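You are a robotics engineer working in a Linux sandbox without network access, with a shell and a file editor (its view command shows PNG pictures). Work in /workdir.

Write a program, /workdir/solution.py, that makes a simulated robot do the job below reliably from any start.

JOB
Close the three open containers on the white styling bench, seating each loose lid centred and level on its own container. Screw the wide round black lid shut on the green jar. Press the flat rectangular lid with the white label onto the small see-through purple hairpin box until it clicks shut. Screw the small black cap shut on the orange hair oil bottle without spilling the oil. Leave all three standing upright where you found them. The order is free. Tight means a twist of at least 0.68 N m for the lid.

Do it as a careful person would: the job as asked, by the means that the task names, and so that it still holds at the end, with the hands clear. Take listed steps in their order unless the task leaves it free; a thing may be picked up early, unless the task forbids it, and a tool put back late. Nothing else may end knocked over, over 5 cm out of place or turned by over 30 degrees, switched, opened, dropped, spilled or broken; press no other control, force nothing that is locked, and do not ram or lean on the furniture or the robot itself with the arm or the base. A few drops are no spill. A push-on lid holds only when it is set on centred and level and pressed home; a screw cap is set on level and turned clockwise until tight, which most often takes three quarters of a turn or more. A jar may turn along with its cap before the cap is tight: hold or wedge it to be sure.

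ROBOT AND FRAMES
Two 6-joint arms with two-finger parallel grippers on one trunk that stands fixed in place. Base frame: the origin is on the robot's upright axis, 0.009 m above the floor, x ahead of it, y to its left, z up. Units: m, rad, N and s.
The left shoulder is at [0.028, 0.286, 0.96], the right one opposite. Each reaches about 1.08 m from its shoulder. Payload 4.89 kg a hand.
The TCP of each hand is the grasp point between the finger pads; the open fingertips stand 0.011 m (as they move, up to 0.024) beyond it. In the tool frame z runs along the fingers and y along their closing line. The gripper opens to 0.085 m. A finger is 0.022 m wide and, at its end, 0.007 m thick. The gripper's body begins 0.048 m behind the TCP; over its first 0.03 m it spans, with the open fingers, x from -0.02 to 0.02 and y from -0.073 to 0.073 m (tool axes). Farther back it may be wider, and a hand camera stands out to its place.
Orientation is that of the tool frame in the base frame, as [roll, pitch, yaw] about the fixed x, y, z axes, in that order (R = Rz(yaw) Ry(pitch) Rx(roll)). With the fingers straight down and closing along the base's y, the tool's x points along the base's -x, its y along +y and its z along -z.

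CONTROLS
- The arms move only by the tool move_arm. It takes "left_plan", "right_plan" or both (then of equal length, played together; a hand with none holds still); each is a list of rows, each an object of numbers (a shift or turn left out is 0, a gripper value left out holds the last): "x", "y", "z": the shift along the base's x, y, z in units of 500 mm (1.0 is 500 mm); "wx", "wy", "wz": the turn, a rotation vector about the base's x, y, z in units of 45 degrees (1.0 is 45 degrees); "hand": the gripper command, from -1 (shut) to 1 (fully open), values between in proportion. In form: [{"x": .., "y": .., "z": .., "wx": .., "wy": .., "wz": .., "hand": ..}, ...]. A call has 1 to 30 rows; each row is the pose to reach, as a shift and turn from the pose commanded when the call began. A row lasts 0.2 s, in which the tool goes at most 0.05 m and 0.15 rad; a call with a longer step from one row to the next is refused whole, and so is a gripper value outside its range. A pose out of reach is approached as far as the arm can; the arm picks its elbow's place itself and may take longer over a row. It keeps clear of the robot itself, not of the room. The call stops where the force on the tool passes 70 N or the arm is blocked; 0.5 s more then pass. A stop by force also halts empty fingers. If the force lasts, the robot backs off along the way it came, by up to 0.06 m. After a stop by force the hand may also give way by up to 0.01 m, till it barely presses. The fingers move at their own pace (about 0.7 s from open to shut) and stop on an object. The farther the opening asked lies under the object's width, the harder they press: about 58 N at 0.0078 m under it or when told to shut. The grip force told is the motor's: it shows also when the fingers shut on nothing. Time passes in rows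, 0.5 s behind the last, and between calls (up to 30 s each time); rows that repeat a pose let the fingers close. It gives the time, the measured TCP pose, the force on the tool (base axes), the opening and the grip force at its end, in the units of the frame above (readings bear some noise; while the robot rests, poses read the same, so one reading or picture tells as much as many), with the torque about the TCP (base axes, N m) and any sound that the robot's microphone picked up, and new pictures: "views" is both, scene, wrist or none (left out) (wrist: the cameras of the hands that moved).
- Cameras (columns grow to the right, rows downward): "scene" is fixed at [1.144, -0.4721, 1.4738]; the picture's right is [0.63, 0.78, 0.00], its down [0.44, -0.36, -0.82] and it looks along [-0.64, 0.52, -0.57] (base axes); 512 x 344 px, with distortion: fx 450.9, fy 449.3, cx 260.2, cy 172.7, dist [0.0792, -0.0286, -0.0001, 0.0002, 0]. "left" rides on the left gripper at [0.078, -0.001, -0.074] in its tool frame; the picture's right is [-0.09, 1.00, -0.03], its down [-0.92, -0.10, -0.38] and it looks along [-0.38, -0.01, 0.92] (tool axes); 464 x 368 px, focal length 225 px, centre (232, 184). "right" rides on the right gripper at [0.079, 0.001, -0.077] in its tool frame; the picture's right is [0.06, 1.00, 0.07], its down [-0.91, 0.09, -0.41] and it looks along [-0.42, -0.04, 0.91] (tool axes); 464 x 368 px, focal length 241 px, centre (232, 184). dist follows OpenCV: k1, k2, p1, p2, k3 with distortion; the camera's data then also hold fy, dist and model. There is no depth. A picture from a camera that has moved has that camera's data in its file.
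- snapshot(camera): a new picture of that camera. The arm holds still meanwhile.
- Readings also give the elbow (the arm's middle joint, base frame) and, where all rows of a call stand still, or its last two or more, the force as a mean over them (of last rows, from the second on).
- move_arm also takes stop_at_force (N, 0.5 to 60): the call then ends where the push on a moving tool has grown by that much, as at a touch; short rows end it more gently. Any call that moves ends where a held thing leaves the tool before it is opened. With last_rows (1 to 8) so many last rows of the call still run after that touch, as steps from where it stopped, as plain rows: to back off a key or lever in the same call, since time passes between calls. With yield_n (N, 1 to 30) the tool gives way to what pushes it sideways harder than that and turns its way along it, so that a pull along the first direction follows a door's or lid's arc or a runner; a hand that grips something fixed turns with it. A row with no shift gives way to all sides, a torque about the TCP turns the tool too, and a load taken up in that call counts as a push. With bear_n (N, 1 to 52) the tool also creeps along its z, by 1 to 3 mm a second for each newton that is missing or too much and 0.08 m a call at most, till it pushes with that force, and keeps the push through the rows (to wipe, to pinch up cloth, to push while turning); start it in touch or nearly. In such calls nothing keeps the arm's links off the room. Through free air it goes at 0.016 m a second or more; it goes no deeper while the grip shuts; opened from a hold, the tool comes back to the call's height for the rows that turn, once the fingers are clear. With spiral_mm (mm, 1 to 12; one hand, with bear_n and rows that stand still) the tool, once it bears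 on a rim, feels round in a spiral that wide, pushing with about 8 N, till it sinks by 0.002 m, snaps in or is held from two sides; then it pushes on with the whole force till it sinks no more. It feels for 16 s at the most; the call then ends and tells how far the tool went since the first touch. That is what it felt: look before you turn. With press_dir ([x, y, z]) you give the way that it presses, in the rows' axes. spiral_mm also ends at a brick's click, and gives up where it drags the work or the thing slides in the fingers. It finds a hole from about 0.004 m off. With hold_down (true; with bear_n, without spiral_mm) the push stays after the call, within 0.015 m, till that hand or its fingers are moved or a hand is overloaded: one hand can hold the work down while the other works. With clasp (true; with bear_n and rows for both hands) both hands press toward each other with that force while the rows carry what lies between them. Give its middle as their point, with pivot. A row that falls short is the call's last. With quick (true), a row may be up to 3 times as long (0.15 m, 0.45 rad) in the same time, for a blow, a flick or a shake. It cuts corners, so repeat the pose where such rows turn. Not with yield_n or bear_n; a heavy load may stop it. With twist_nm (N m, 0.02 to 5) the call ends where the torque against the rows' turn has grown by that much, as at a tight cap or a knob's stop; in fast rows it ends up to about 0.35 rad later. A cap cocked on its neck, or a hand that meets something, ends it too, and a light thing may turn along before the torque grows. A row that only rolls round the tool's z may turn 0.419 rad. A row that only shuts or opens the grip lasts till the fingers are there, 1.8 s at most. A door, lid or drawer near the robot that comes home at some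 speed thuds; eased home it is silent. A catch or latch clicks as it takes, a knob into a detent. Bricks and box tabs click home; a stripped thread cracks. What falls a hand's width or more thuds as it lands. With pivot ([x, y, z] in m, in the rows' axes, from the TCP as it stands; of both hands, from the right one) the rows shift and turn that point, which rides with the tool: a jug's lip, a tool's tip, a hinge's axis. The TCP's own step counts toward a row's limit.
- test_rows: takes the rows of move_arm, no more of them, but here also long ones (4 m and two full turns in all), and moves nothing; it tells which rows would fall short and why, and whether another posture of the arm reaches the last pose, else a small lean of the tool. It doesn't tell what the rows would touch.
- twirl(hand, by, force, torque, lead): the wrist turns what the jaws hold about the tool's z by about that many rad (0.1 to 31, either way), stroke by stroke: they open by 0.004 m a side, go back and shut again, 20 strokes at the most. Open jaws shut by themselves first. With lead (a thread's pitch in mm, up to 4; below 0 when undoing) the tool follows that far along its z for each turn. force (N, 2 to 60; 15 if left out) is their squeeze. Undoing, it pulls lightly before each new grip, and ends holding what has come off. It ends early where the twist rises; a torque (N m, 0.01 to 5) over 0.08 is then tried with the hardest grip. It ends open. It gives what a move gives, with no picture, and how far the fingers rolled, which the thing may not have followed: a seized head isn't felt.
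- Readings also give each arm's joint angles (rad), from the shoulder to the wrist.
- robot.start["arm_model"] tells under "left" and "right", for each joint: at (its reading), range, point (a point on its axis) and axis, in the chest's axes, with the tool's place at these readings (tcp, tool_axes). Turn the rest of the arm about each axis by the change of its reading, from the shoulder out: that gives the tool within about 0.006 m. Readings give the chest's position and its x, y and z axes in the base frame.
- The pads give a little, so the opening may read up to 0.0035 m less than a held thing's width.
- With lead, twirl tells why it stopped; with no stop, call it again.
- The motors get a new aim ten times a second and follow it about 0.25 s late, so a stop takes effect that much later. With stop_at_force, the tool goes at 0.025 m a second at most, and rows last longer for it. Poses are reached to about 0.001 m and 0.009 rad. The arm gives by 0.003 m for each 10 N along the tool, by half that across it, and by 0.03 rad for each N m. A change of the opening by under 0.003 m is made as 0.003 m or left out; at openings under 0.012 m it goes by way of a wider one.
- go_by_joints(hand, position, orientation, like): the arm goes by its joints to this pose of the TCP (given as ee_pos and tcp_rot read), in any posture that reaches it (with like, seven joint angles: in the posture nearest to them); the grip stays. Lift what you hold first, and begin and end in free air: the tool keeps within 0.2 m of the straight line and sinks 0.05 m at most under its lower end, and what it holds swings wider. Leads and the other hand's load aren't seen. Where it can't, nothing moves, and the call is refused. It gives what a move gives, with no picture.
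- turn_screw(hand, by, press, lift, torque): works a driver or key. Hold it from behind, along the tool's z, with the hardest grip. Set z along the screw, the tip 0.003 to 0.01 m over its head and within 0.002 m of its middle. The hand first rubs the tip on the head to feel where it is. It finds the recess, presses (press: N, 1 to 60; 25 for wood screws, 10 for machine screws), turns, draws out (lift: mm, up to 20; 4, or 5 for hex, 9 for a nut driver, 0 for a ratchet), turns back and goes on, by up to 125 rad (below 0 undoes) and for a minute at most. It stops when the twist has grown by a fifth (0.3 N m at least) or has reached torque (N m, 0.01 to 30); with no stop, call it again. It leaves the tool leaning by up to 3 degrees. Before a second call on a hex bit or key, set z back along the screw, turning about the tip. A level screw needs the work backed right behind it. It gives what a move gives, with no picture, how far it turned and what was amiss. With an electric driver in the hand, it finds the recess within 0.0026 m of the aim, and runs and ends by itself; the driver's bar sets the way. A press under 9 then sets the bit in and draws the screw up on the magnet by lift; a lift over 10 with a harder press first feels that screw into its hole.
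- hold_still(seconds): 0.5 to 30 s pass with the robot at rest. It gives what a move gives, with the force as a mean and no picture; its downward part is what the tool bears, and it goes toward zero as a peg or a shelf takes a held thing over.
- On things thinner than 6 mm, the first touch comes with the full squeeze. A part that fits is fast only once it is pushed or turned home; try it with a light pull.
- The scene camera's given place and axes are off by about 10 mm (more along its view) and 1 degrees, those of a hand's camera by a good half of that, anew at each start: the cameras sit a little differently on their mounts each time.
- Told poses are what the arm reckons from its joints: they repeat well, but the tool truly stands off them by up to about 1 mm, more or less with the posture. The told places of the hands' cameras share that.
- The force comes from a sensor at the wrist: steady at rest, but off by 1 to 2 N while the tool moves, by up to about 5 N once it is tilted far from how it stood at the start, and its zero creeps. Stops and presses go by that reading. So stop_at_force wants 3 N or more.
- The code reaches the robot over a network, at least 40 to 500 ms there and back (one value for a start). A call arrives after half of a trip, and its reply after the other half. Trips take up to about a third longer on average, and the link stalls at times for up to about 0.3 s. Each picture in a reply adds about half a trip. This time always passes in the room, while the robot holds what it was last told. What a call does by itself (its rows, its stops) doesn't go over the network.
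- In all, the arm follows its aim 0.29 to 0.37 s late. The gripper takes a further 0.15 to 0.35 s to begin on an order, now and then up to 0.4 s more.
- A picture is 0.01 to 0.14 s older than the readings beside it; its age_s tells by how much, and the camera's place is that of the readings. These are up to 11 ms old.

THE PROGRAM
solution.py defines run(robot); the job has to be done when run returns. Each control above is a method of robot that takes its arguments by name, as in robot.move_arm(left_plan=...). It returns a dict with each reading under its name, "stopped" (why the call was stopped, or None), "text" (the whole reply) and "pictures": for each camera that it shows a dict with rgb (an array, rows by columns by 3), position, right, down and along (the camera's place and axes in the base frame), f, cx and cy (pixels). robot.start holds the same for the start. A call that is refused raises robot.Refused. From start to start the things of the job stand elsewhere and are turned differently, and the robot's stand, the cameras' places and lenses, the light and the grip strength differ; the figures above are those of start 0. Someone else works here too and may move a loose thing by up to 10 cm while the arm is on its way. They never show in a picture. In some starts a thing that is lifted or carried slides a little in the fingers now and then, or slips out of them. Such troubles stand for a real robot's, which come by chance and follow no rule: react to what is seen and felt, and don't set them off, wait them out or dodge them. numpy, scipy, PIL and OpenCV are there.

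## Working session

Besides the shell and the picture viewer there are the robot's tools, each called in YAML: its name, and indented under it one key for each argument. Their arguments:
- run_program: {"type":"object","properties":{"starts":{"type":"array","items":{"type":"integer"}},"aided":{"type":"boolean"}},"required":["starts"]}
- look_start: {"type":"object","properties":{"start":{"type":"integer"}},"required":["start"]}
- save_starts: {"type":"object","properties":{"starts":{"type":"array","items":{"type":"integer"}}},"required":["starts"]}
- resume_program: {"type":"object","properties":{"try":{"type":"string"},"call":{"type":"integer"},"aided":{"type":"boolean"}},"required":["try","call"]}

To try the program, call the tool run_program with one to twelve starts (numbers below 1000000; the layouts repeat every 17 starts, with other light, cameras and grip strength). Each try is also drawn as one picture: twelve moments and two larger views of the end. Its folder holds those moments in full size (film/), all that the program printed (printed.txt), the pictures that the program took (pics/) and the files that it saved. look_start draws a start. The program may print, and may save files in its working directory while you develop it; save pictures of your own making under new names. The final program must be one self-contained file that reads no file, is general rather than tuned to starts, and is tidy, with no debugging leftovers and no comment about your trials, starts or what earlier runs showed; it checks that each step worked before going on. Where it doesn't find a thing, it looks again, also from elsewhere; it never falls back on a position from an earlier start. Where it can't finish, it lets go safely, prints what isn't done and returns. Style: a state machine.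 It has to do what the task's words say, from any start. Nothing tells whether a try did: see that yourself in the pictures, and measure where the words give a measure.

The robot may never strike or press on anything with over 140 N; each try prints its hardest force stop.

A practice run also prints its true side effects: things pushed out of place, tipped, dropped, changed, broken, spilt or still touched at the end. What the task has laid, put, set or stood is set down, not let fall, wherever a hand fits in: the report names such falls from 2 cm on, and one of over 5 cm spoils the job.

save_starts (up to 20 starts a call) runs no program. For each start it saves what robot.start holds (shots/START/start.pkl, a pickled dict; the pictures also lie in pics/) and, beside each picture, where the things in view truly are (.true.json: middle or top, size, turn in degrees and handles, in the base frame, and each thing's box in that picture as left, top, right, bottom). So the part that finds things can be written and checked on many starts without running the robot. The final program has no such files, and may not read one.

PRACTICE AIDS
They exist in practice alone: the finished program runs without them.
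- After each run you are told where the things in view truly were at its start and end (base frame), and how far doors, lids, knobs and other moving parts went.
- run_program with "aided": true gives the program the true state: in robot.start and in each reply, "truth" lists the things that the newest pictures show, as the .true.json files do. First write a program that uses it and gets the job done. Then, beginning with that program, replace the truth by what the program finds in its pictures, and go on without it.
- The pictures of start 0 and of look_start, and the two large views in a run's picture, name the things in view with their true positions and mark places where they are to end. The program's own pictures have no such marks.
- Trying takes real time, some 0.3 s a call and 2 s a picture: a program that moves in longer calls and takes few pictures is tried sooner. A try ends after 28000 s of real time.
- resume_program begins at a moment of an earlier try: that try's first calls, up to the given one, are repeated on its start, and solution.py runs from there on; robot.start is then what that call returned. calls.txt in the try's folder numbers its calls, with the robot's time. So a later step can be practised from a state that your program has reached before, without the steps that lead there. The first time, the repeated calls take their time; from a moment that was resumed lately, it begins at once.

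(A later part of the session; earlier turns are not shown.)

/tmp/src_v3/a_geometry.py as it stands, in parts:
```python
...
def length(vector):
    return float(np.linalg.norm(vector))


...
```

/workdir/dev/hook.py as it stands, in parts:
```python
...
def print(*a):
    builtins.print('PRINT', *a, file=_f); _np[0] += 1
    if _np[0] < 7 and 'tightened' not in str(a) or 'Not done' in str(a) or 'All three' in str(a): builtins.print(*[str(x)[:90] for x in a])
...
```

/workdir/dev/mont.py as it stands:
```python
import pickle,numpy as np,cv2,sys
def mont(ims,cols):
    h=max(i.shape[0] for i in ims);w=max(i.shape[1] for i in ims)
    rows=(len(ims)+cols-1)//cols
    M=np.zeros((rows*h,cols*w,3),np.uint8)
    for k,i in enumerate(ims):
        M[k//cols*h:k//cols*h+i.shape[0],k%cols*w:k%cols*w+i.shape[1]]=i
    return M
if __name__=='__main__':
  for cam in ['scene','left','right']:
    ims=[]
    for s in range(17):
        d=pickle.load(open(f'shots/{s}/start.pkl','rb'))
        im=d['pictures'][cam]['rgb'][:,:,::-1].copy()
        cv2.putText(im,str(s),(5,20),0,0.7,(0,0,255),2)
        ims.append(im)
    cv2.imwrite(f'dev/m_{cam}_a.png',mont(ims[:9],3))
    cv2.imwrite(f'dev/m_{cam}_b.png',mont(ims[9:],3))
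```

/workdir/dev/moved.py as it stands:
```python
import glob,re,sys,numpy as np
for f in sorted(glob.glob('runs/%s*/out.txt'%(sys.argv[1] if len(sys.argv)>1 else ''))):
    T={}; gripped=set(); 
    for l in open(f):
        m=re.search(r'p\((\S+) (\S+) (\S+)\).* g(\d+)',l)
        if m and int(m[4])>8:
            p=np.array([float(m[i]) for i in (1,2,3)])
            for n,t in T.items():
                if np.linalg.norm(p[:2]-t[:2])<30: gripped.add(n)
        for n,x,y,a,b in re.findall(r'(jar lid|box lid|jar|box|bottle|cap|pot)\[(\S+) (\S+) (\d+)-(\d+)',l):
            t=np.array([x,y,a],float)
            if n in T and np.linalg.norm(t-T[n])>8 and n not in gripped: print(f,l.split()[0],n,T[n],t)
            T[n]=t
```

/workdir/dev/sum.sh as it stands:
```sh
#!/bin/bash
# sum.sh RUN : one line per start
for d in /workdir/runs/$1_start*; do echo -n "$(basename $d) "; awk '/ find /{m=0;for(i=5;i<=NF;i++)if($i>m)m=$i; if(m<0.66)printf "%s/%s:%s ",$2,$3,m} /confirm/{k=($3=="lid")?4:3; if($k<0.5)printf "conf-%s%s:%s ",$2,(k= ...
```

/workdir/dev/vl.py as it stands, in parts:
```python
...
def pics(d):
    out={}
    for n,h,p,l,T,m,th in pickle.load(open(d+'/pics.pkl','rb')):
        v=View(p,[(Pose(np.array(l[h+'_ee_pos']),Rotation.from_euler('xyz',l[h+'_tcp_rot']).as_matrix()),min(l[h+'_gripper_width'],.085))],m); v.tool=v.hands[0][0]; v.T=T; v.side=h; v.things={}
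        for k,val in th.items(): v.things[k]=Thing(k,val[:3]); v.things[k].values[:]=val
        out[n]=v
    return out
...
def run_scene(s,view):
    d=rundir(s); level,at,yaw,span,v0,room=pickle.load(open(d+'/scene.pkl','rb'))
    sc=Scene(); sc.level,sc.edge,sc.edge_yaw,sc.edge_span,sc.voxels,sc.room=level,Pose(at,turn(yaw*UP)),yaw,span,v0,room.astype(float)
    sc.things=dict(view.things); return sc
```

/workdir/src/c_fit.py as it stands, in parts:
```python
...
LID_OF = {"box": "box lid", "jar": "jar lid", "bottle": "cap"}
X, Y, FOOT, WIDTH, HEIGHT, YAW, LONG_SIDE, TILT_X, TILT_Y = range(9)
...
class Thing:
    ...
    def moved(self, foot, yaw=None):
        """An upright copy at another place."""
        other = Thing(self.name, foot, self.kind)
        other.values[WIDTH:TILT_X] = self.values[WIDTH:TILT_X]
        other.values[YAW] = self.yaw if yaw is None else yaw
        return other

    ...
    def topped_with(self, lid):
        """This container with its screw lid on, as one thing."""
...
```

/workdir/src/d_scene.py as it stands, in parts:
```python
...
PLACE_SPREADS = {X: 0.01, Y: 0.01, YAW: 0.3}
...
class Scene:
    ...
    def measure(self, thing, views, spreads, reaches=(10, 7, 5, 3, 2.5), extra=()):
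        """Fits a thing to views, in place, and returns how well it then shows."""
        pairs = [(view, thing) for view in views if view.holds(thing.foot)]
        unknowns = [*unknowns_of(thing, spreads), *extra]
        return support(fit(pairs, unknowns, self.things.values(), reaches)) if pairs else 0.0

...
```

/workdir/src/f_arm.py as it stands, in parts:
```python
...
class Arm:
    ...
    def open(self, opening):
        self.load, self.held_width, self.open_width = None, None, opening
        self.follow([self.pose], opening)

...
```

run_program:
  starts: [104,106,107,108,111,113,114,115,116,117,118,105]
  aided: true

```text
start 104: the program ran to its end; ended at 565 s after 255 calls; force stops 0; side effects: none; picture: runs/027_start104/film.png
truly, at the start (base frame, m): hair clay jar middle [0.886, 0.112, 0.848], turned -63.0 degrees; hairpin box middle [0.857, -0.145, 0.842], turned 93.0 degrees; hair oil bottle middle [0.809, 0.225, 0.887], turned 119.0 degrees; hairpin box lid middle [0.785, -0.026, 0.825], turned -135.0 degrees; brush pot middle [0.824, -0.381, 0.892], turned -49.0 degrees; lid middle [0.776, 0.087, 0.829], turned -85.0 degrees
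truly, at the end (base frame, m): hair clay jar middle [0.886, 0.111, 0.848], turned -74.0 degrees; hairpin box middle [0.856, -0.148, 0.842], turned 93.0 degrees; hair oil bottle middle [0.802, 0.223, 0.887], turned 103.0 degrees; brush pot middle [0.824, -0.381, 0.892], turned -49.0 degrees; lid middle [0.802, 0.223, 0.945], turned 2.0 degrees
truly, parts that move: teal straightener arm turns from -6 (shut) to 0 (open) degrees: -6 at the start, -6 to -6 on the way, -6 at the end; curling tong lever turns from 0 (shut) to 22 (open) degrees: -0 at the start, -0 to -0 on the way, -0 at the end; brush drawer slides from 0 (shut) to 361 (open) mm: 0 at the start, 0 to 0 on the way, 0 at the end; teal straightener switch turns from -10 (shut) to 10 (open) degrees: -10 at the start, -10 to -10 on the way, -10 at the end; curling tong switch turns from -10 (shut) to 10 (open) degrees: -10 at the start, -10 to -10 on the way, -10 at the end; teal clip jaw turns from 0 (shut) to 32 (open) degrees: -0 at the start, -0 to -0 on the way, -0 at the end; purple clip jaw turns from 0 (shut) to 32 (open) degrees: -0 at the start, -0 to -0 on the way, -0 at the end; orange clip jaw turns from 0 (shut) to 32 (open) degrees: -0 at the start, -0 to -0 on the way, -0 at the end
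All three are closed and in their places.

start 106: the program ran to its end; ended at 612 s after 267 calls; force stops 0; side effects: none; picture: runs/027_start106/film.png
truly, at the start (base frame, m): hair clay jar middle [0.877, -0.011, 0.945], turned -177.0 degrees; hairpin box middle [0.85, -0.232, 0.937], turned 162.0 degrees; hair oil bottle middle [0.757, -0.062, 0.987], turned -86.0 degrees; hairpin box lid middle [0.742, -0.175, 0.918], turned -101.0 degrees; brush pot middle [0.81, -0.412, 0.992], turned 34.0 degrees; lid middle [0.763, 0.081, 0.923], turned -57.0 degrees
truly, at the end (base frame, m): hair clay jar middle [0.877, -0.012, 0.945], turned -178.0 degrees; hairpin box middle [0.85, -0.231, 0.937], turned 161.0 degrees; hair oil bottle middle [0.758, -0.061, 0.987], turned -107.0 degrees; brush pot middle [0.81, -0.412, 0.992], turned 34.0 degrees
truly, parts that move: purple clip jaw turns from 0 (shut) to 32 (open) degrees: -0 at the start, -0 to -0 on the way, -0 at the end; teal clip jaw turns from 0 (shut) to 32 (open) degrees: -0 at the start, -0 to -0 on the way, -0 at the end; teal straightener arm turns from -6 (shut) to 0 (open) degrees: -6 at the start, -6 to -6 on the way, -6 at the end; curling tong lever turns from 0 (shut) to 22 (open) degrees: -0 at the start, -0 to -0 on the way, -0 at the end; teal straightener switch turns from -10 (shut) to 10 (open) degrees: -10 at the start, -10 to -10 on the way, -10 at the end; curling tong switch turns from -10 (shut) to 10 (open) degrees: -10 at the start, -10 to -10 on the way, -10 at the end; orange clip jaw turns from 0 (shut) to 32 (open) degrees: -0 at the start, -0 to -0 on the way, -0 at the end; roller drawer slides from 0 (shut) to 401 (open) mm: 0 at the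 start, 0 to 0 on the way, 0 at the end
All three are closed and in their places.

start 107: the program ran to its end; ended at 676 s after 271 calls; force stops 0; side effects: none; picture: runs/027_start107/film.png
truly, at the start (base frame, m): hair clay jar middle [0.863, -0.138, 0.716], turned 94.0 degrees; hairpin box middle [0.846, -0.332, 0.71], turned 139.0 degrees; hair oil bottle middle [0.833, 0.007, 0.748], turned 1.0 degrees; lid middle [0.75, 0.124, 0.702], turned -69.0 degrees; brush pot middle [0.856, 0.16, 0.751], turned 112.0 degrees; hairpin box lid middle [0.751, -0.21, 0.696], turned -58.0 degrees; lid middle [0.77, -0.08, 0.699], turned -57.0 degrees; paddle brush middle [0.985, 0.147, 0.708], turned -84.0 degrees
truly, at the end (base frame, m): hair clay jar middle [0.865, -0.139, 0.716], turned 81.0 degrees; hairpin box middle [0.845, -0.331, 0.71], turned 138.0 degrees; hair oil bottle middle [0.832, 0.007, 0.748], turned -13.0 degrees; hairpin box lid middle [0.845, -0.331, 0.731], turned -41.0 degrees
truly, parts that move: teal straightener switch turns from -10 (shut) to 10 (open) degrees: -10 at the start, -10 to -10 on the way, -10 at the end; teal straightener arm turns from -6 (shut) to 0 (open) degrees: -6 at the start, -6 to -6 on the way, -6 at the end; curling tong switch turns from -10 (shut) to 10 (open) degrees: -10 at the start, -10 to -10 on the way, -10 at the end; curling tong lever turns from 0 (shut) to 22 (open) degrees: -0 at the start, -0 to -0 on the way, -0 at the end; brush drawer slides from 0 (shut) to 354 (open) mm: 0 at the start, 0 to 0 on the way, 0 at the end; red dryer heat switch turns from -10 (shut) to 10 (open) degrees: -10 at the start, -10 to -10 on the way, -10 at the end; red dryer power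 switch turns from -10 (shut) to 10 (open) degrees: -10 at the start, -10 to -10 on the way, -10 at the end; teal clip jaw turns from 0 (shut) to 32 (open) degrees: -0 at the start, -0 to -0 on the way, -0 at the end
All three are closed and in their places.

start 108: the program ran to its end; ended at 719 s after 297 calls; force stops 0; side effects: none; picture: runs/027_start108/film.png
truly, at the start (base frame, m): hair clay jar middle [0.851, -0.285, 0.818], turned -158.0 degrees; hairpin box middle [0.78, -0.435, 0.812], turned -65.0 degrees; hair oil bottle middle [0.887, -0.053, 0.856], turned -61.0 degrees; lid middle [0.729, -0.032, 0.799], turned -48.0 degrees; lid middle [0.769, 0.056, 0.802], turned -134.0 degrees; hairpin middle [0.771, -0.44, 0.797], turned -70.0 degrees; hairpin middle [0.781, -0.435, 0.797], turned -66.0 degrees; hairpin middle [0.79, -0.431, 0.797], turned -62.0 degrees; hairpin box lid middle [0.766, -0.252, 0.795], turned -111.0 degrees
truly, at the end (base frame, m): hair clay jar middle [0.851, -0.286, 0.818], turned -169.0 degrees; hairpin box middle [0.779, -0.436, 0.812], turned -66.0 degrees; hair oil bottle middle [0.888, -0.054, 0.856], turned -60.0 degrees; hairpin box lid middle [0.779, -0.436, 0.835], turned -66.0 degrees; lid middle [0.851, -0.286, 0.841], turned 34.0 degrees; hair roller middle [0.89, -0.56, 0.811], turned 91.0 degrees
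truly, parts that move: teal straightener switch turns from -10 (shut) to 10 (open) degrees: -10 at the start, -10 to -10 on the way, -10 at the end; teal straightener arm turns from -6 (shut) to 0 (open) degrees: -6 at the start, -6 to -6 on the way, -6 at the end; curling tong switch turns from -10 (shut) to 10 (open) degrees: -10 at the start, -10 to -10 on the way, -10 at the end; curling tong lever turns from 0 (shut) to 22 (open) degrees: -0 at the start, -0 to -0 on the way, -0 at the end; brush drawer slides from 0 (shut) to 370 (open) mm: 0 at the start, 0 to 0 on the way, 0 at the end; purple clip jaw turns from 0 (shut) to 32 (open) degrees: -0 at the start, -0 to -0 on the way, -0 at the end; orange clip jaw turns from 0 (shut) to 32 (open) degrees: -0 at the start, -0 to -0 on the way, -0 at the end; teal clip jaw turns from 0 (shut) to 32 (open) degrees: -0 at the start, -0 to -0 on the way, -0 at the end
Setback: the right hand was stopped: stopped in row 6 (right hand): the held thing left th
All three are closed and in their places.

start 111: the program ran to its end; ended at 645 s after 253 calls; force stops 0; side effects: none; picture: runs/027_start111/film.png
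truly, at the start (base frame, m): hair clay jar middle [0.861, -0.145, 0.921], turned 162.0 degrees; hairpin box middle [0.667, -0.325, 0.914], turned -43.0 degrees; hair oil bottle middle [0.878, 0.306, 0.963], turned -19.0 degrees; hairpin box lid middle [0.699, -0.222, 0.896], turned -109.0 degrees; lid middle [0.688, 0.194, 0.903], turned -96.0 degrees
truly, at the end (base frame, m): hair clay jar middle [0.861, -0.146, 0.921], turned 161.0 degrees; hairpin box middle [0.669, -0.325, 0.914], turned -43.0 degrees; hair oil bottle middle [0.878, 0.306, 0.963], turned -20.0 degrees; hairpin box lid middle [0.669, -0.325, 0.941], turned 138.0 degrees; hairpin middle [0.661, -0.333, 0.898], turned -48.0 degrees; lid middle [0.878, 0.306, 1.026], turned -8.0 degrees
truly, parts that move: purple clip jaw turns from 0 (shut) to 32 (open) degrees: -0 at the start, -0 to -0 on the way, -0 at the end; teal clip jaw turns from 0 (shut) to 32 (open) degrees: -0 at the start, -0 to -0 on the way, -0 at the end; teal straightener arm turns from -6 (shut) to 0 (open) degrees: -6 at the start, -6 to -6 on the way, -6 at the end; teal straightener switch turns from -10 (shut) to 10 (open) degrees: -10 at the start, -10 to -10 on the way, -10 at the end; curling tong lever turns from 0 (shut) to 22 (open) degrees: -0 at the start, -0 to -0 on the way, -0 at the end; curling tong switch turns from -10 (shut) to 10 (open) degrees: -10 at the start, -10 to -10 on the way, -10 at the end; brush drawer slides from 0 (shut) to 405 (open) mm: 0 at the start, 0 to 0 on the way, 0 at the end; orange clip jaw turns from 0 (shut) to 32 (open) degrees: -0 at the start, -0 to -0 on the way, -0 at the end
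All three are closed and in their places.

start 113: the program ran to its end; ended at 667 s after 255 calls; force stops 0; side effects: none; picture: runs/027_start113/film.png
truly, at the start (base frame, m): hair clay jar middle [0.891, -0.061, 0.813], turned -149.0 degrees; hairpin box middle [0.859, -0.252, 0.807], turned 79.0 degrees; hair oil bottle middle [0.904, 0.05, 0.85], turned -96.0 degrees; hairpin box lid middle [0.749, -0.243, 0.791], turned -124.0 degrees; lid middle [0.762, 0.164, 0.797], turned -78.0 degrees; hairpin middle [0.87, -0.254, 0.792], turned 74.0 degrees; brush pot middle [0.758, 0.041, 0.859], turned 63.0 degrees; lid middle [0.761, -0.095, 0.795], turned -87.0 degrees; purple clip jaw middle [0.96, -0.359, 0.801], turned to -0.0 degrees (shut 0.0, open 32.0); sectioning clip middle [0.96, -0.359, 0.789], turned 106.0 degrees
truly, at the end (base frame, m): hair clay jar middle [0.891, -0.06, 0.813], turned -151.0 degrees; hairpin box middle [0.858, -0.253, 0.807], turned 79.0 degrees; hair oil bottle middle [0.904, 0.05, 0.85], turned -108.0 degrees
truly, parts that move: purple clip jaw turns from 0 (shut) to 32 (open) degrees: -0 at the start, -0 to -0 on the way, -0 at the end; teal straightener arm turns from -6 (shut) to 0 (open) degrees: -6 at the start, -6 to -6 on the way, -6 at the end; teal straightener switch turns from -10 (shut) to 10 (open) degrees: -10 at the start, -10 to -10 on the way, -10 at the end; curling tong lever turns from 0 (shut) to 22 (open) degrees: -0 at the start, -0 to -0 on the way, -0 at the end; curling tong switch turns from -10 (shut) to 10 (open) degrees: -10 at the start, -10 to -10 on the way, -10 at the end; brush drawer slides from 0 (shut) to 394 (open) mm: 0 at the start, 0 to 0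 on the way, 0 at the end; orange clip jaw turns from 0 (shut) to 32 (open) degrees: -0 at the start, -0 to -0 on the way, -0 at the end; teal clip jaw turns from 0 (shut) to 32 (open) degrees: -0 at the start, -0 to -0 on the way, -0 at the end
All three are closed and in their places.

start 114: the program ran to its end; ended at 571 s after 260 calls; force stops 0; side effects: none; picture: runs/027_start114/film.png
truly, at the start (base frame, m): hair clay jar middle [0.835, -0.112, 0.728], turned 43.0 degrees; hairpin box middle [0.757, -0.254, 0.722], turned 11.0 degrees; hair oil bottle middle [0.769, 0.257, 0.761], turned -129.0 degrees; hairpin middle [0.755, -0.244, 0.708], turned 14.0 degrees; hairpin middle [0.757, -0.254, 0.708], turned 10.0 degrees; hairpin middle [0.759, -0.264, 0.708], turned 6.0 degrees; hairpin box lid middle [0.75, -0.148, 0.707], turned -57.0 degrees; brush pot middle [0.745, 0.444, 0.769], turned -84.0 degrees; purple clip jaw middle [0.916, -0.255, 0.716], turned to -0.0 degrees (shut 0.0, open 32.0); lid middle [0.723, 0.035, 0.711], turned -49.0 degrees; sectioning clip middle [0.916, -0.255, 0.706], turned 168.0 degrees; lid middle [0.814, 0.186, 0.713], turned -87.0 degrees; hair roller middle [0.94, -0.402, 0.723], turned 90.0 degrees; hair roller middle [0.985, -0.353, 0.723], turned 29.0 degrees; roller drawer middle [0.877, -0.191, 0.585], slid to 0.0 (shut 0.0, open 0.35)
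truly, at the end (base frame, m): hair clay jar middle [0.837, -0.112, 0.728], turned 37.0 degrees; hairpin box middle [0.756, -0.256, 0.722], turned 11.0 degrees; hair oil bottle middle [0.769, 0.258, 0.761], turned -138.0 degrees; brush pot middle [0.745, 0.444, 0.769], turned -84.0 degrees; lid middle [0.769, 0.258, 0.812], turned -5.0 degrees; hairpin box lid middle [0.756, -0.256, 0.743], turned 11.0 degrees
truly, parts that move: purple clip jaw turns from 0 (shut) to 32 (open) degrees: -0 at the start, -0 to -0 on the way, -0 at the end; roller drawer slides from 0 (shut) to 350 (open) mm: 0 at the start, 0 to 0 on the way, 0 at the end; teal straightener arm turns from -6 (shut) to 0 (open) degrees: -6 at the start, -6 to -6 on the way, -6 at the end; teal straightener switch turns from -10 (shut) to 10 (open) degrees: -10 at the start, -10 to -10 on the way, -10 at the end; curling tong switch turns from -10 (shut) to 10 (open) degrees: -10 at the start, -10 to -10 on the way, -10 at the end; curling tong lever turns from 0 (shut) to 22 (open) degrees: -0 at the start, -0 to -0 on the way, -0 at the end; brush drawer slides from 0 (shut) to 350 (open) mm: 0 at the start, 0 to 0 on the way, 0 at the end; red dryer heat switch turns from -10 (shut) to 10 (open) degrees: -10 at the start, -10 to -10 on the way, -10 at the end
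All three are closed and in their places.

start 115: the program ran to its end; ended at 631 s after 256 calls; force stops 0; side effects: none; picture: runs/027_start115/film.png
truly, at the start (base frame, m): hair clay jar middle [0.871, 0.121, 0.905], turned 106.0 degrees; hairpin box middle [0.857, -0.349, 0.898], turned 110.0 degrees; hair oil bottle middle [0.914, 0.246, 0.947], turned -102.0 degrees; hairpin box lid middle [0.83, -0.2, 0.88], turned -119.0 degrees
truly, at the end (base frame, m): hair clay jar middle [0.871, 0.122, 0.905], turned 97.0 degrees; hairpin box middle [0.858, -0.349, 0.898], turned 110.0 degrees; hair oil bottle middle [0.914, 0.246, 0.947], turned -131.0 degrees; hairpin box lid middle [0.858, -0.349, 0.924], turned -70.0 degrees; brush pot middle [0.902, -0.55, 0.952], turned 149.0 degrees
truly, parts that move: teal straightener arm turns from -6 (shut) to 0 (open) degrees: -6 at the start, -6 to -6 on the way, -6 at the end; teal straightener switch turns from -10 (shut) to 10 (open) degrees: -10 at the start, -10 to -10 on the way, -10 at the end; curling tong lever turns from 0 (shut) to 22 (open) degrees: -0 at the start, -0 to -0 on the way, -0 at the end; curling tong switch turns from -10 (shut) to 10 (open) degrees: -10 at the start, -10 to -10 on the way, -10 at the end; brush drawer slides from 0 (shut) to 393 (open) mm: 0 at the start, 0 to 0 on the way, 0 at the end; purple clip jaw turns from 0 (shut) to 32 (open) degrees: -0 at the start, -0 to -0 on the way, -0 at the end; orange clip jaw turns from 0 (shut) to 32 (open) degrees: -0 at the start, -0 to -0 on the way, -0 at the end; teal clip jaw turns from 0 (shut) to 32 (open) degrees: -0 at the start, -0 to -0 on the way, -0 at the end
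All three are closed and in their places.

start 116: the program ran to its end; ended at 580 s after 255 calls; force stops 0; side effects: none; picture: runs/027_start116/film.png
truly, at the start (base frame, m): hair clay jar middle [0.887, -0.016, 0.937], turned -8.0 degrees; hairpin box middle [0.746, -0.384, 0.93], turned -41.0 degrees; hair oil bottle middle [0.856, 0.082, 0.98], turned 79.0 degrees; hairpin box lid middle [0.778, -0.286, 0.911], turned -74.0 degrees; hairpin middle [0.739, -0.393, 0.913], turned -46.0 degrees; hairpin middle [0.746, -0.384, 0.913], turned -42.0 degrees; hairpin middle [0.754, -0.375, 0.913], turned -38.0 degrees; lid middle [0.764, -0.038, 0.916], turned -60.0 degrees
truly, at the end (base frame, m): hair clay jar middle [0.888, -0.013, 0.937], turned -19.0 degrees; hairpin box middle [0.746, -0.384, 0.93], turned -41.0 degrees; hair oil bottle middle [0.856, 0.082, 0.98], turned 59.0 degrees; hairpin box lid middle [0.746, -0.384, 0.957], turned -42.0 degrees
truly, parts that move: teal clip jaw turns from 0 (shut) to 32 (open) degrees: -0 at the start, -0 to -0 on the way, -0 at the end; purple clip jaw turns from 0 (shut) to 32 (open) degrees: -0 at the start, -0 to -0 on the way, -0 at the end; teal straightener arm turns from -6 (shut) to 0 (open) degrees: -6 at the start, -6 to -6 on the way, -6 at the end; teal straightener switch turns from -10 (shut) to 10 (open) degrees: -10 at the start, -10 to -10 on the way, -10 at the end; curling tong lever turns from 0 (shut) to 22 (open) degrees: -0 at the start, -0 to -0 on the way, -0 at the end; curling tong switch turns from -10 (shut) to 10 (open) degrees: -10 at the start, -10 to -10 on the way, -10 at the end; orange clip jaw turns from 0 (shut) to 32 (open) degrees: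 -0 at the start, -0 to -0 on the way, -0 at the end; roller drawer slides from 0 (shut) to 409 (open) mm: 0 at the start, 0 to 0 on the way, 0 at the end
All three are closed and in their places.

start 117: the program ran to its end; ended at 693 s after 253 calls; force stops 0; side effects: none; picture: runs/027_start117/film.png
truly, at the start (base frame, m): hair clay jar middle [0.919, -0.048, 0.815], turned -73.0 degrees; hairpin box middle [0.827, -0.387, 0.809], turned 72.0 degrees; hair oil bottle middle [0.821, 0.24, 0.852], turned 25.0 degrees; brush pot middle [0.899, 0.399, 0.856], turned 44.0 degrees; hairpin middle [0.837, -0.39, 0.794], turned 67.0 degrees; hairpin box lid middle [0.833, -0.234, 0.792], turned -68.0 degrees; lid middle [0.825, 0.105, 0.799], turned -104.0 degrees; lid middle [0.834, -0.115, 0.796], turned -122.0 degrees; purple clip jaw middle [1.001, -0.379, 0.803], turned to -0.0 degrees (shut 0.0, open 32.0)
truly, at the end (base frame, m): hair clay jar middle [0.919, -0.048, 0.815], turned -78.0 degrees; hairpin box middle [0.828, -0.387, 0.809], turned 72.0 degrees; hair oil bottle middle [0.821, 0.239, 0.852], turned 10.0 degrees; hairpin box lid middle [0.828, -0.387, 0.832], turned -108.0 degrees; lid middle [0.821, 0.239, 0.909], turned -28.0 degrees; brush pot middle [0.899, 0.399, 0.856], turned 44.0 degrees
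truly, parts that move: purple clip jaw turns from 0 (shut) to 32 (open) degrees: -0 at the start, -0 to -0 on the way, -0 at the end; teal straightener switch turns from -10 (shut) to 10 (open) degrees: -10 at the start, -10 to -10 on the way, -10 at the end; teal straightener arm turns from -6 (shut) to 0 (open) degrees: -6 at the start, -6 to -6 on the way, -6 at the end; curling tong switch turns from -10 (shut) to 10 (open) degrees: -10 at the start, -10 to -10 on the way, -10 at the end; curling tong lever turns from 0 (shut) to 22 (open) degrees: -0 at the start, -0 to -0 on the way, -0 at the end; brush drawer slides from 0 (shut) to 365 (open) mm: 0 at the start, 0 to 0 on the way, 0 at the end; orange clip jaw turns from 0 (shut) to 32 (open) degrees: -0 at the start, -0 to -0 on the way, -0 at the end; teal clip jaw turns from 0 (shut) to 32 (open) degrees: -0 at the start, -0 to -0 on the way, -0 at the end
All three are closed and in their places.

start 118: the program ran to its end; ended at 591 s after 254 calls; force stops 0; side effects: none; picture: runs/027_start118/film.png
truly, at the start (base frame, m): hair clay jar middle [0.88, -0.153, 0.905], turned -117.0 degrees; hairpin box middle [0.842, -0.581, 0.898], turned -147.0 degrees; hair oil bottle middle [0.841, 0.239, 0.946], turned -164.0 degrees; brush pot middle [0.728, -0.431, 0.953], turned 143.0 degrees; lid middle [0.74, -0.14, 0.884], turned -39.0 degrees; hairpin box lid middle [0.774, -0.306, 0.88], turned -60.0 degrees
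truly, at the end (base frame, m): hair clay jar middle [0.88, -0.153, 0.905], turned -120.0 degrees; hairpin box middle [0.842, -0.582, 0.898], turned -147.0 degrees; hair oil bottle middle [0.842, 0.239, 0.946], turned -174.0 degrees; brush pot middle [0.728, -0.431, 0.953], turned 143.0 degrees; hairpin box lid middle [0.842, -0.582, 0.924], turned 33.0 degrees; lid middle [0.842, 0.239, 1.009], turned -8.0 degrees
truly, parts that move: teal clip jaw turns from 0 (shut) to 32 (open) degrees: -0 at the start, -0 to -0 on the way, -0 at the end; teal straightener arm turns from -6 (shut) to 0 (open) degrees: -6 at the start, -6 to -6 on the way, -6 at the end; teal straightener switch turns from -10 (shut) to 10 (open) degrees: -10 at the start, -10 to -10 on the way, -10 at the end; curling tong lever turns from 0 (shut) to 22 (open) degrees: -0 at the start, -0 to -0 on the way, -0 at the end; curling tong switch turns from -10 (shut) to 10 (open) degrees: -10 at the start, -10 to -10 on the way, -10 at the end; brush drawer slides from 0 (shut) to 404 (open) mm: 0 at the start, 0 to 0 on the way, 0 at the end; purple clip jaw turns from 0 (shut) to 32 (open) degrees: -0 at the start, -0 to -0 on the way, -0 at the end; orange clip jaw turns from 0 (shut) to 32 (open) degrees: -0 at the start, -0 to -0 on the way, -0 at the end
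All three are closed and in their places.

start 105: the program ran to its end; ended at 615 s after 248 calls; force stops 0; side effects: none; picture: runs/027_start105/film.png
truly, at the start (base frame, m): hair clay jar middle [0.872, -0.263, 0.816], turned -86.0 degrees; hairpin box middle [0.892, -0.437, 0.81], turned 106.0 degrees; hair oil bottle middle [0.907, -0.094, 0.853], turned 2.0 degrees; lid middle [0.774, 0.037, 0.8], turned -128.0 degrees; hairpin box lid middle [0.753, -0.299, 0.793], turned -125.0 degrees; brush pot middle [0.875, 0.085, 0.861], turned -167.0 degrees
truly, at the end (base frame, m): hair clay jar middle [0.871, -0.263, 0.816], turned -94.0 degrees; hairpin box middle [0.892, -0.439, 0.81], turned 107.0 degrees; hair oil bottle middle [0.907, -0.093, 0.853], turned -21.0 degrees; hairpin box lid middle [0.892, -0.439, 0.833], turned -74.0 degrees
truly, parts that move: teal straightener switch turns from -10 (shut) to 10 (open) degrees: -10 at the start, -10 to -10 on the way, -10 at the end; teal straightener arm turns from -6 (shut) to 0 (open) degrees: -6 at the start, -6 to -6 on the way, -6 at the end; curling tong switch turns from -10 (shut) to 10 (open) degrees: -10 at the start, -10 to -10 on the way, -10 at the end; curling tong lever turns from 0 (shut) to 22 (open) degrees: -0 at the start, -0 to -0 on the way, -0 at the end; brush drawer slides from 0 (shut) to 365 (open) mm: 0 at the start, 0 to 0 on the way, 0 at the end; purple clip jaw turns from 0 (shut) to 32 (open) degrees: -0 at the start, -0 to -0 on the way, -0 at the end; orange clip jaw turns from 0 (shut) to 32 (open) degrees: -0 at the start, -0 to -0 on the way, -0 at the end; teal clip jaw turns from 0 (shut) to 32 (open) degrees: -0 at the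 start, -0 to -0 on the way, -0 at the end
All three are closed and in their places.
```

```bash
cd /workdir; cp -r src /tmp/src_v4; dev/sum.sh 027; python3 dev/moved.py 027 | tail -15; grep -n -B12 -A12 "Setback" runs/027_start108/out.txt | cut -c1-190
```

```text
027_start104 r4.8 T1.34 r4.6 T0.92 press 3 setbacks 0
027_start105 r4.8 T1.32 r4.8 T1.01 press 2 setbacks 0
027_start106 r4.4 T1.26 r4.7 T0.96 press 1 setbacks 0
027_start107 r4.5 T1.38 r4.5 T0.92 bottle/2:0.48 bottle/2:0.48 bottle/2:0.58 bottle/4:0.57 bottle/2:0.63 bottle/2:0.48 bottle/2:0.48 bottle/2:0.59 conf-bottle:0.43 press 3 setbacks 0
027_start108 SPIRAL r4.7 T1.44 jar/2:0.63 SPIRAL r4.5 T0.97 bottle/2:0.54 bottle/2:0.54 bottle/2:0.56 bottle/4:0.56 bottle/2:0.64 press 2 setbacks 1
027_start111 r4.7 T1.38 r4.7 T0.94 press 3 setbacks 0
027_start113 r4.7 T1.36 SPIRAL r4.7 T0.93 bottle/2:0.60 press 2 setbacks 0
027_start114 r4.2 T1.40 SPIRAL r4.7 T0.94 bottle/2:0.60 press 1 setbacks 0
027_start115 r6.5 T1.34 r4.8 T0.72 press 2 setbacks 0
027_start116 r4.3 T1.25 r4.6 T0.92 press 2 setbacks 0
027_start117 r3.9 T1.31 r4.6 T1.13 bottle/2:0.60 press 1 setbacks 0
027_start118 r4.7 T1.49 r4.3 T0.98 press 1 setbacks 0
71-#61 move_ r n1  t=133 p(765.3 -253.7 1004.6) yaw77 l0.3 F(0.2 -0.2 -0.2) Tz0.01 w85.1 g0
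72-#62 move_ r n21  t=138 p(765.2 -253.2 850.0) yaw-21 l0.1 F(-0.2 0.1 0.3) Tz0.01 w85.1 g0
73-#63 look r
74-  confirm box lid 0.53 (-0.4 1.1 0.0)
75-#64 move_ r n15 stop_at_force=4.0 t=142 p(765.0 -252.5 804.9) yaw-22 l0.1 F(-0.3 -0.1 0.2) Tz0.03 w85.1 g0
76-#65 move_ r n8 stop_at_force=4.0 t=144 p(765.1 -252.5 800.9) yaw-22 l0.1 F(0.3 -0.4 0.8) Tz0.02 w85.1 g0 stopped in row 7 (right hand): the force on the tool changed by as much as was ask
77-#66 move_ r n2  t=146 p(765.0 -252.4 805.2) yaw-22 l0.1 F(0.0 -0.3 -0.1) Tz0.02 w85.1 g0
78-#67 move_ r n1  t=147 p(765.0 -252.4 805.3) yaw-22 l0.1 F(-0.1 -0.2 0.2) Tz0.01 w74.9 g18
79-#68 look r TRUE box lid[766 -252 792-799 y-112 t0]
80-  gripped 0.85 (1.0 -0.6 0.0) (-1.4 -0.6 15.9) 47.28
81-  STATE lay_box_lid box
82-#69 move_ r n15  t=150 p(768.5 -296.0 817.3) yaw14 l0.2 F(0.0 -0.3 0.5) Tz0.00 w70.4 g0 stopped in row 6 (right hand): the held thing left the tool; the commanded pose is now the measured
83:PRINT Setback: the right hand was stopped: stopped in row 6 (right hand): the held thing left the tool; the commanded pose is now the measured one
84-  STATE recover box
85-#70 move_ r n1  t=151 p(768.5 -296.0 817.3) yaw14 l0.2 F(0.0 -0.4 0.4) Tz0.00 w85.1 g0
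86-#71 move_ r n5  t=153 p(768.4 -295.7 862.3) yaw14 l0.2 F(0.1 -0.1 -0.4) Tz-0.01 w85.1 g0
87-  STATE release_container box
88-  STATE choose box
89-  STATE search box
90-#72 move_ r n15  t=157 p(770.4 -296.3 1004.4) yaw77 l0.1 F(-0.3 0.2 0.1) Tz0.03 w85.1 g0
91-#73 look r TRUE box lid[768 -276 792-799 y-91 t0]
92-#74 move_ r n25  t=163 p(770.2 -296.4 1004.6) yaw-103 l0.1 F(0.1 0.0 0.0) Tz-0.01 w85.1 g0
93-#75 look r
94-#76 move_ r n5  t=166 p(770.2 -296.4 1003.9) yaw-78 l0.2 F(0.0 0.0 -0.1) Tz0.00 w85.1 g0
95-#77 look r
```

```bash
cd /workdir && for s in 104 105 106 107 108 111 113 114 115 116 117 118; do echo -n "$s "; grep -h "seat depth\|spiral depth" runs/027_start$s/out.txt | tr -d '\n'; echo; done; cd dev; cat > h8.py <<'EOF'
from vl import *
for d in sorted(glob.glob(f'/workdir/runs/{sys.argv[1]}_start*')):
    P=pics(d); ns=sorted(P); 
    first=next(P[n] for n in ns if len(P[n].things)==6); T={}
    for n in ns:
        for k,t in P[n].T.items(): T.setdefault(k,t)
    out=[]
    for k in ('jar','jar lid','bottle','cap'):
        last=[P[n].things[k] for n in ns if k in P[n].things and LID_OF.get(k,k) in P[n].things][-1]
        t=T[k]; a=first.things[k]
        out.append(f"{k} w{t['size'][0]*1e3:.0f}{(a.width-t['size'][0])*1e3:+.1f}{(last.width-t['size'][0])*1e3:+.1f} h{t['size'][2]*1e3:.0f}{(a.height-t['size'][2])*1e3:+.1f}{(last.height-t['size'][2])*1e3:+.1f}")
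    L=P[ns[-1]].T
    print(d[-3:],*out,f"lev{(first.things['jar'].foot[2]-T['jar']['foot_top_z'][0])*1e3:+.1f}",'lidtop',*[f"{(L[LID_OF[k]]['foot_top_z'][1]-L[k]['foot_top_z'][1])*1e3:.1f}" for k in ('jar','bottle')],sep=' | ')
EOF
python3 h8.py 027
```

```text
104   seat depth (-0.1 0.1 -7.3)  seat depth (-0.5 -0.3 -13.0)
105   seat depth (0.1 0.1 -7.9)  seat depth (-0.2 0.0 -12.2)
106   seat depth (0.1 0.2 -8.6)  seat depth (0.6 0.3 -14.2)
107   seat depth (0.1 -0.1 -6.2)  seat depth (0.2 0.8 -10.8)
108   seat depth (-0.7 0.0 1.6)  spiral depth (0.5 -0.1 -7.1)  seat depth (-0.5 -0.3 1.4)  spiral depth (-0.3 -0.2 -11.8)
111   seat depth (-0.1 -0.4 -8.7)  seat depth (0.2 -0.2 -15.1)
113   seat depth (0.0 0.0 -6.7)  seat depth (0.3 -0.2 0.9)  spiral depth (2.7 -0.6 -12.1)
114   seat depth (0.2 -0.1 -6.8)  seat depth (-0.3 0.4 1.2)  spiral depth (0.6 0.1 -10.8)
115   seat depth (-0.2 0.0 -7.7)  seat depth (0.0 -0.1 -13.9)
116   seat depth (0.3 -0.1 -9.3)  seat depth (-0.4 0.2 -14.3)
117   seat depth (-0.4 -0.0 -6.6)  seat depth (-0.1 0.1 -11.4)
118   seat depth (-0.6 -0.5 -7.8)  seat depth (0.0 0.7 -12.3)
104 | jar w76+0.2+0.6 h54-1.3-1.2 | jar lid w70-0.4+0.7 h15-0.3-0.3 | bottle w40-0.3+0.3 h131-0.7-0.7 | cap w30+0.1+0.3 h20-0.4-0.4 | lev+0.0 | lidtop | 4.0 | 3.0
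105 | jar w77-0.6-0.1 h52-0.4-0.4 | jar lid w71-0.7-0.1 h15-1.1-1.0 | bottle w40-0.2+1.1 h126-1.3-0.9 | cap w30+0.2+0.7 h20-1.1-1.1 | lev-0.4 | lidtop | 4.0 | 4.0
106 | jar w84+0.4+1.3 h60-1.2-0.8 | jar lid w78-0.7-0.1 h17-1.1-1.0 | bottle w44+0.4+1.5 h145-1.4-1.3 | cap w33+0.1+0.8 h23-1.5-1.4 | lev-0.8 | lidtop | 4.0 | 4.0
107 | jar w74-0.3+0.6 h46-1.8-1.6 | jar lid w69-1.5-0.7 h13-1.2-1.1 | bottle w39-0.4+1.0 h110-0.7-0.5 | cap w29+0.0+1.5 h17-0.8-0.6 | lev-0.3 | lidtop | 3.0 | 3.0
108 | jar w78-1.1+0.6 h53-1.6-1.3 | jar lid w72-1.2+0.0 h15-1.6-1.4 | bottle w41-1.2+0.4 h128-1.5-1.1 | cap w31-0.8+0.5 h20-1.9-1.7 | lev-2.6 | lidtop | 3.0 | 3.0
111 | jar w85+0.8+1.4 h58-0.3-0.1 | jar lid w79-0.6-0.2 h17-0.6-0.7 | bottle w45+0.1+0.4 h141+0.3+0.3 | cap w34-0.1-0.3 h22+0.3+0.2 | lev+0.0 | lidtop | 4.0 | 4.0
113 | jar w83+0.1+0.7 h52-1.7-1.4 | jar lid w77-1.5-0.9 h15-1.0-1.0 | bottle w44-0.7+0.7 h125-1.2-1.0 | cap w33-0.5+0.3 h20-0.3-0.3 | lev-0.4 | lidtop | 4.0 | 4.0
114 | jar w73-0.3+1.4 h47-1.3-1.0 | jar lid w68-0.9+0.2 h13-0.7-0.6 | bottle w39-1.2+0.5 h113-1.1-0.9 | cap w29-0.9+1.0 h18-1.7-1.5 | lev-1.4 | lidtop | 3.0 | 3.0
115 | jar w82+0.7+0.7 h59-1.5-1.4 | jar lid w77-1.1-1.0 h17-1.2-1.1 | bottle w43+0.5+1.0 h141-0.8-0.8 | cap w33-0.0+0.0 h22-1.0-1.0 | lev-0.8 | lidtop | 3.0 | 4.0
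116 | jar w86+0.3+1.8 h60-0.7-0.4 | jar lid w80-1.0-0.6 h17-0.5-0.5 | bottle w45+0.1+0.9 h145-0.9-0.9 | cap w34+0.3+0.4 h23-1.1-1.1 | lev+0.0 | lidtop | 4.0 | 4.0
117 | jar w76+0.6+1.0 h53-1.6-1.5 | jar lid w71-0.8-0.4 h15-1.0-0.9 | bottle w40-0.3+1.2 h127-2.3-2.0 | cap w30-0.3+0.8 h20-1.6-1.5 | lev-0.9 | lidtop | 4.0 | 3.0
118 | jar w85+0.1+0.9 h58-1.4-1.2 | jar lid w79-1.3-1.1 h16-0.1-0.2 | bottle w45-0.5+0.1 h141-1.6-1.7 | cap w34-0.6-0.3 h22-0.9-1.0 | lev-0.3 | lidtop | 4.0 | 4.0
```

```bash
cd /workdir && for s in 108 114 104 117; do grep -n -m1 -B5 "STATE choose" runs/027_start$s/out.txt | cut -c1-150; done; for s in 108 113 114; do grep -A12 "STATE seat_lid" runs/027_start$s/out.txt | grep -B12 "seat depth.* [01]\.[0-9])" | cut -c1-170 | tail -9; done
```

```text
53-#47 move_ r n14 stop_at_force=4.0 t=101 p(796.5 -168.3 820.8) yaw0 l0.3 F(0.2 -0.3 0.0) Tz-0.01 w0.0 g39
54-#48 move_ r n2  t=103 p(796.5 -168.2 821.9) yaw0 l0.5 F(-0.2 -0.4 0.4) Tz0.00 w0.0 g39
55-#49 move_ r n2  t=104 p(796.5 -168.3 821.8) yaw-0 l0.3 F(-0.1 -0.2 -0.1) Tz0.02 w0.0 g40
56-#50 move_ r n12 stop_at_force=4.0 t=106 p(797.0 -167.9 813.8) yaw-0 l0.3 F(0.2 -0.5 0.8) Tz0.01 w0.0 g40 stopped in row 9 (right hand): the force o
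57-#51 move_ r n3  t=108 p(796.9 -167.7 861.6) yaw0 l0.5 F(0.1 -0.3 -0.1) Tz-0.01 w0.0 g39
58:  STATE choose None
53-#47 move_ r n14 stop_at_force=4.0 t=91 p(814.2 -6.9 733.9) yaw-0 l0.2 F(0.3 0.1 0.4) Tz0.02 w0.0 g42
54-#48 move_ r n2  t=92 p(814.6 -6.0 734.1) yaw0 l0.4 F(0.1 -0.2 0.2) Tz0.03 w0.0 g42
55-#49 move_ r n2  t=93 p(813.9 -7.0 734.2) yaw-0 l0.4 F(0.0 -0.1 0.4) Tz0.01 w0.0 g42
56-#50 move_ r n12 stop_at_force=4.0 t=96 p(813.8 -6.8 727.0) yaw0 l0.1 F(0.2 0.0 0.9) Tz0.03 w0.0 g42 stopped in row 8 (right hand): the force on the
57-#51 move_ r n3  t=97 p(813.5 -6.4 774.1) yaw-0 l0.0 F(0.3 0.4 -0.2) Tz-0.01 w0.0 g42
58:  STATE choose None
52-#46 move_ l n19  t=86 p(855.7 336.8 891.8) yaw0 l0.1 F(-1.2 -0.6 -0.5) Tz0.01 w0.0 g35
53-#47 move_ l n14 stop_at_force=4.0 t=90 p(854.5 337.1 852.0) yaw-0 l0.0 F(-1.6 -0.7 0.2) Tz0.00 w0.0 g35
54-#48 move_ l n2  t=91 p(855.3 336.5 851.9) yaw-0 l0.0 F(-1.0 -0.7 -0.2) Tz0.01 w0.0 g35
55-#49 move_ l n12 stop_at_force=4.0 t=93 p(855.4 336.8 845.4) yaw0 l0.0 F(-1.1 -0.1 0.7) Tz0.03 w0.0 g35 stopped in row 8 (left hand): the force on t
56-#50 move_ l n3  t=94 p(855.7 336.6 892.0) yaw-0 l0.0 F(-0.7 -0.8 -1.3) Tz0.01 w0.0 g35
57:  STATE choose None
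51-#45 move_ r n1  t=105 p(540.2 -480.0 1060.4) yaw-0 l0.2 F(-0.1 0.5 0.2) Tz0.00 w0.0 g74
52-#46 move_ r n26  t=111 p(823.3 -13.9 859.4) yaw0 l0.2 F(-0.3 0.0 0.5) Tz0.02 w0.0 g73
53-#47 move_ r n14 stop_at_force=4.0 t=115 p(823.6 -13.7 819.1) yaw0 l0.2 F(0.0 0.2 0.3) Tz0.02 w0.0 g73
54-#48 move_ r n12 stop_at_force=4.0 t=118 p(823.4 -13.1 812.5) yaw0 l0.2 F(-0.1 0.2 1.3) Tz0.01 w0.0 g73 stopped in row 8 (right hand): the force on 
55-#49 move_ r n3  t=119 p(823.8 -14.1 858.9) yaw-0 l0.1 F(-0.3 0.0 -0.1) Tz0.00 w0.0 g73
56:  STATE choose None
  STATE seat_lid bottle
#243 move_ r n11  t=573 p(731.7 -54.5 968.4) yaw26 l0.0 F(-0.2 0.1 0.1) Tz0.00 w30.4 g48
#244 look r TRUE cap[732 -54 943-963 y-134 t0]
  load cap 0.37 0.37 (-0.7 0.3 0.3) 0.13
#245 move_ r n7 stop_at_force=4.0 t=576 p(733.0 -54.1 949.3) yaw26 l0.0 F(-0.5 0.1 0.7) Tz0.00 w30.4 g50
#246 move_ r n2  t=577 p(732.5 -53.0 949.5) yaw26 l0.0 F(-0.2 0.2 0.1) Tz0.01 w30.4 g49
#247 move_ r n2  t=578 p(731.8 -54.3 948.4) yaw26 l0.0 F(-0.5 0.3 0.3) Tz0.02 w30.4 g49
#248 move_ r n21 stop_at_force=4.0 t=580 p(731.9 -54.1 945.5) yaw26 l0.0 F(0.2 0.3 0.9) Tz0.01 w30.4 g49 stopped in row 6 (right hand): the force on the tool changed by a
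  seat depth (-0.5 -0.3 1.4)
#139 move_ r n2  t=334 p(739.6 -210.6 846.4) yaw-4 l0.8 F(1.5 -2.5 -0.2) Tz1.36 w75.6 g94
--
  STATE seat_lid bottle
#214 move_ l n22  t=528 p(740.2 -99.4 963.2) yaw-120 l0.1 F(0.9 -0.7 0.2) Tz0.00 w32.3 g97
#215 look l TRUE cap[740 -100 937-956 y-78 t0]
  load cap 0.65 0.67 (0.1 -0.3 -0.2) 0.50
#216 move_ l n7 stop_at_force=4.0 t=531 p(740.8 -99.8 943.2) yaw-120 l0.1 F(0.5 -0.8 0.0) Tz0.02 w32.3 g97
#217 move_ l n22 stop_at_force=4.0 t=533 p(740.8 -99.7 939.5) yaw-120 l0.1 F(0.6 -0.6 0.6) Tz0.01 w32.3 g96 stopped in row 6 (left hand): the force on the tool changed by
  seat depth (0.3 -0.2 0.9)
  STATE seat_lid bottle
#218 move_ l n10  t=462 p(718.9 169.6 866.8) yaw-31 l0.1 F(-0.3 0.2 0.2) Tz0.01 w28.8 g52
#219 look l TRUE cap[719 169 841-859 y-87 t0]
  load cap 0.78 0.75 (0.3 -0.0 -0.2) 0.38
#220 move_ l n7 stop_at_force=4.0 t=465 p(719.6 169.2 847.4) yaw-31 l0.1 F(-0.3 0.0 0.9) Tz0.02 w28.8 g52
#221 move_ l n2  t=466 p(719.5 169.3 847.7) yaw-31 l0.1 F(-0.2 -0.1 0.5) Tz0.02 w28.8 g51
#222 move_ l n2  t=467 p(718.5 169.9 846.6) yaw-31 l0.1 F(-0.4 -0.2 1.0) Tz0.04 w28.8 g52
#223 move_ l n20 stop_at_force=4.0 t=468 p(718.8 169.8 843.3) yaw-31 l0.1 F(-0.4 -0.1 1.1) Tz0.02 w28.8 g52 stopped in row 6 (left hand): the force on the tool changed by
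  seat depth (-0.3 0.4 1.2)
```

```bash
cd /workdir/dev && cat > h9.py <<'EOF'
from vl import *
from collections import defaultdict
R=defaultdict(list)
for d in sorted(glob.glob('/workdir/runs/027_start*')):
    L=open(d+'/out.txt').read().split('\n'); P=pics(d); ns=sorted(P)
    first=next(P[n] for n in ns if len(P[n].things)==6).things; looks=[]
    for i,l in enumerate(L):
        if ' look ' in l: looks.append(int(l.split()[0][1:]))
        if l.startswith('  find') and ' look ' in L[i-1]:
            name=l.split()[1].replace('_',' '); V=[P[n] for n in looks[-2:]]; sc=run_scene(d.split('/')[-1],V[0])
            if name not in V[-1].T or l.split()[2]!='2': continue
            cur=V[0].things[name]; m=first[name]; closed=name in('jar','bottle') and LID_OF[name] not in V[0].things
            if closed: m=m.topped_with(first[LID_OF[name]])
            row=[float(l.split()[4])]
            for sp in ({}, {WIDTH:.01*m.width},{WIDTH:.01*m.width,HEIGHT:.0005}):
                t=m.moved(cur.foot,cur.yaw); mk=sc.measure(t,V,{**PLACE_SPREADS,**sp}); mk-=2*abs(t.width/m.width-1)+abs(t.height/m.height-1)/2
                row+=[mk,length(t.foot[:2]-V[-1].T[name]['centre'][:2])*1e3]
            if row[2]<5: R[name+'+'*closed].append(row)
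np.set_printoptions(precision=2,suppress=True,linewidth=150)
for k,v in R.items():
    v=np.array(v); print(k,len(v),'\n  min',v.min(0),'\n  p10',np.percentile(v,10,axis=0),'\n  mean',v.mean(0),'\n  max',v.max(0))
EOF
python3 h9.py
```

```text
box 13 
  min [0.78 0.78 0.29 0.78 0.07 0.78 0.09] 
  p10 [0.8  0.8  0.34 0.79 0.32 0.8  0.32] 
  mean [0.86 0.86 0.92 0.85 0.94 0.85 0.94] 
  max [0.94 0.94 1.47 0.92 1.58 0.89 1.57]
box lid 13 
  min [0.86 0.86 0.29 0.85 0.28 0.81 0.27] 
  p10 [0.86 0.87 0.36 0.86 0.33 0.82 0.34] 
  mean [0.91 0.91 0.97 0.9  0.96 0.86 0.96] 
  max [0.95 0.95 1.65 0.95 1.67 0.93 1.66]
jar 37 
  min [0.74 0.49 0.15 0.54 0.13 0.55 0.07] 
  p10 [0.77 0.59 0.22 0.64 0.25 0.65 0.3 ] 
  mean [0.83 0.77 0.85 0.77 0.9  0.78 0.89] 
  max [0.96 0.94 1.51 0.93 1.97 0.91 1.92]
jar lid 12 
  min [0.83 0.83 0.41 0.86 0.39 0.87 0.39] 
  p10 [0.87 0.9  0.44 0.89 0.46 0.91 0.46] 
  mean [0.92 0.92 0.84 0.93 0.84 0.93 0.84] 
  max [0.97 0.97 1.61 0.95 1.61 0.96 1.61]
jar+ 25 
  min [0.6  0.73 0.26 0.74 0.23 0.74 0.22] 
  p10 [0.73 0.76 0.35 0.77 0.44 0.79 0.39] 
  mean [0.81 0.86 0.95 0.84 0.95 0.86 0.94] 
  max [0.92 0.93 2.01 0.91 1.94 0.92 1.96]
bottle 36 
  min [0.63 0.51 0.08 0.5  0.08 0.49 0.1 ] 
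  p10 [0.73 0.54 0.27 0.54 0.33 0.54 0.26] 
  mean [0.81 0.72 0.69 0.73 0.72 0.73 0.71] 
  max [0.89 0.89 1.56 0.9  1.54 0.91 1.47]
cap 12 
  min [0.89 0.89 0.28 0.89 0.28 0.88 0.29] 
  p10 [0.91 0.91 0.39 0.92 0.41 0.88 0.39] 
  mean [0.95 0.95 0.8  0.94 0.81 0.93 0.8 ] 
  max [1.   1.   2.4  0.97 2.4  0.97 2.41]
bottle+ 30 
  min [0.46 0.59 0.14 0.54 0.15 0.62 0.11] 
  p10 [0.54 0.66 0.34 0.65 0.34 0.69 0.3 ] 
  mean [0.7  0.77 0.8  0.77 0.84 0.78 0.78] 
  max [0.91 0.86 1.86 0.89 1.9  0.91 1.79]
```

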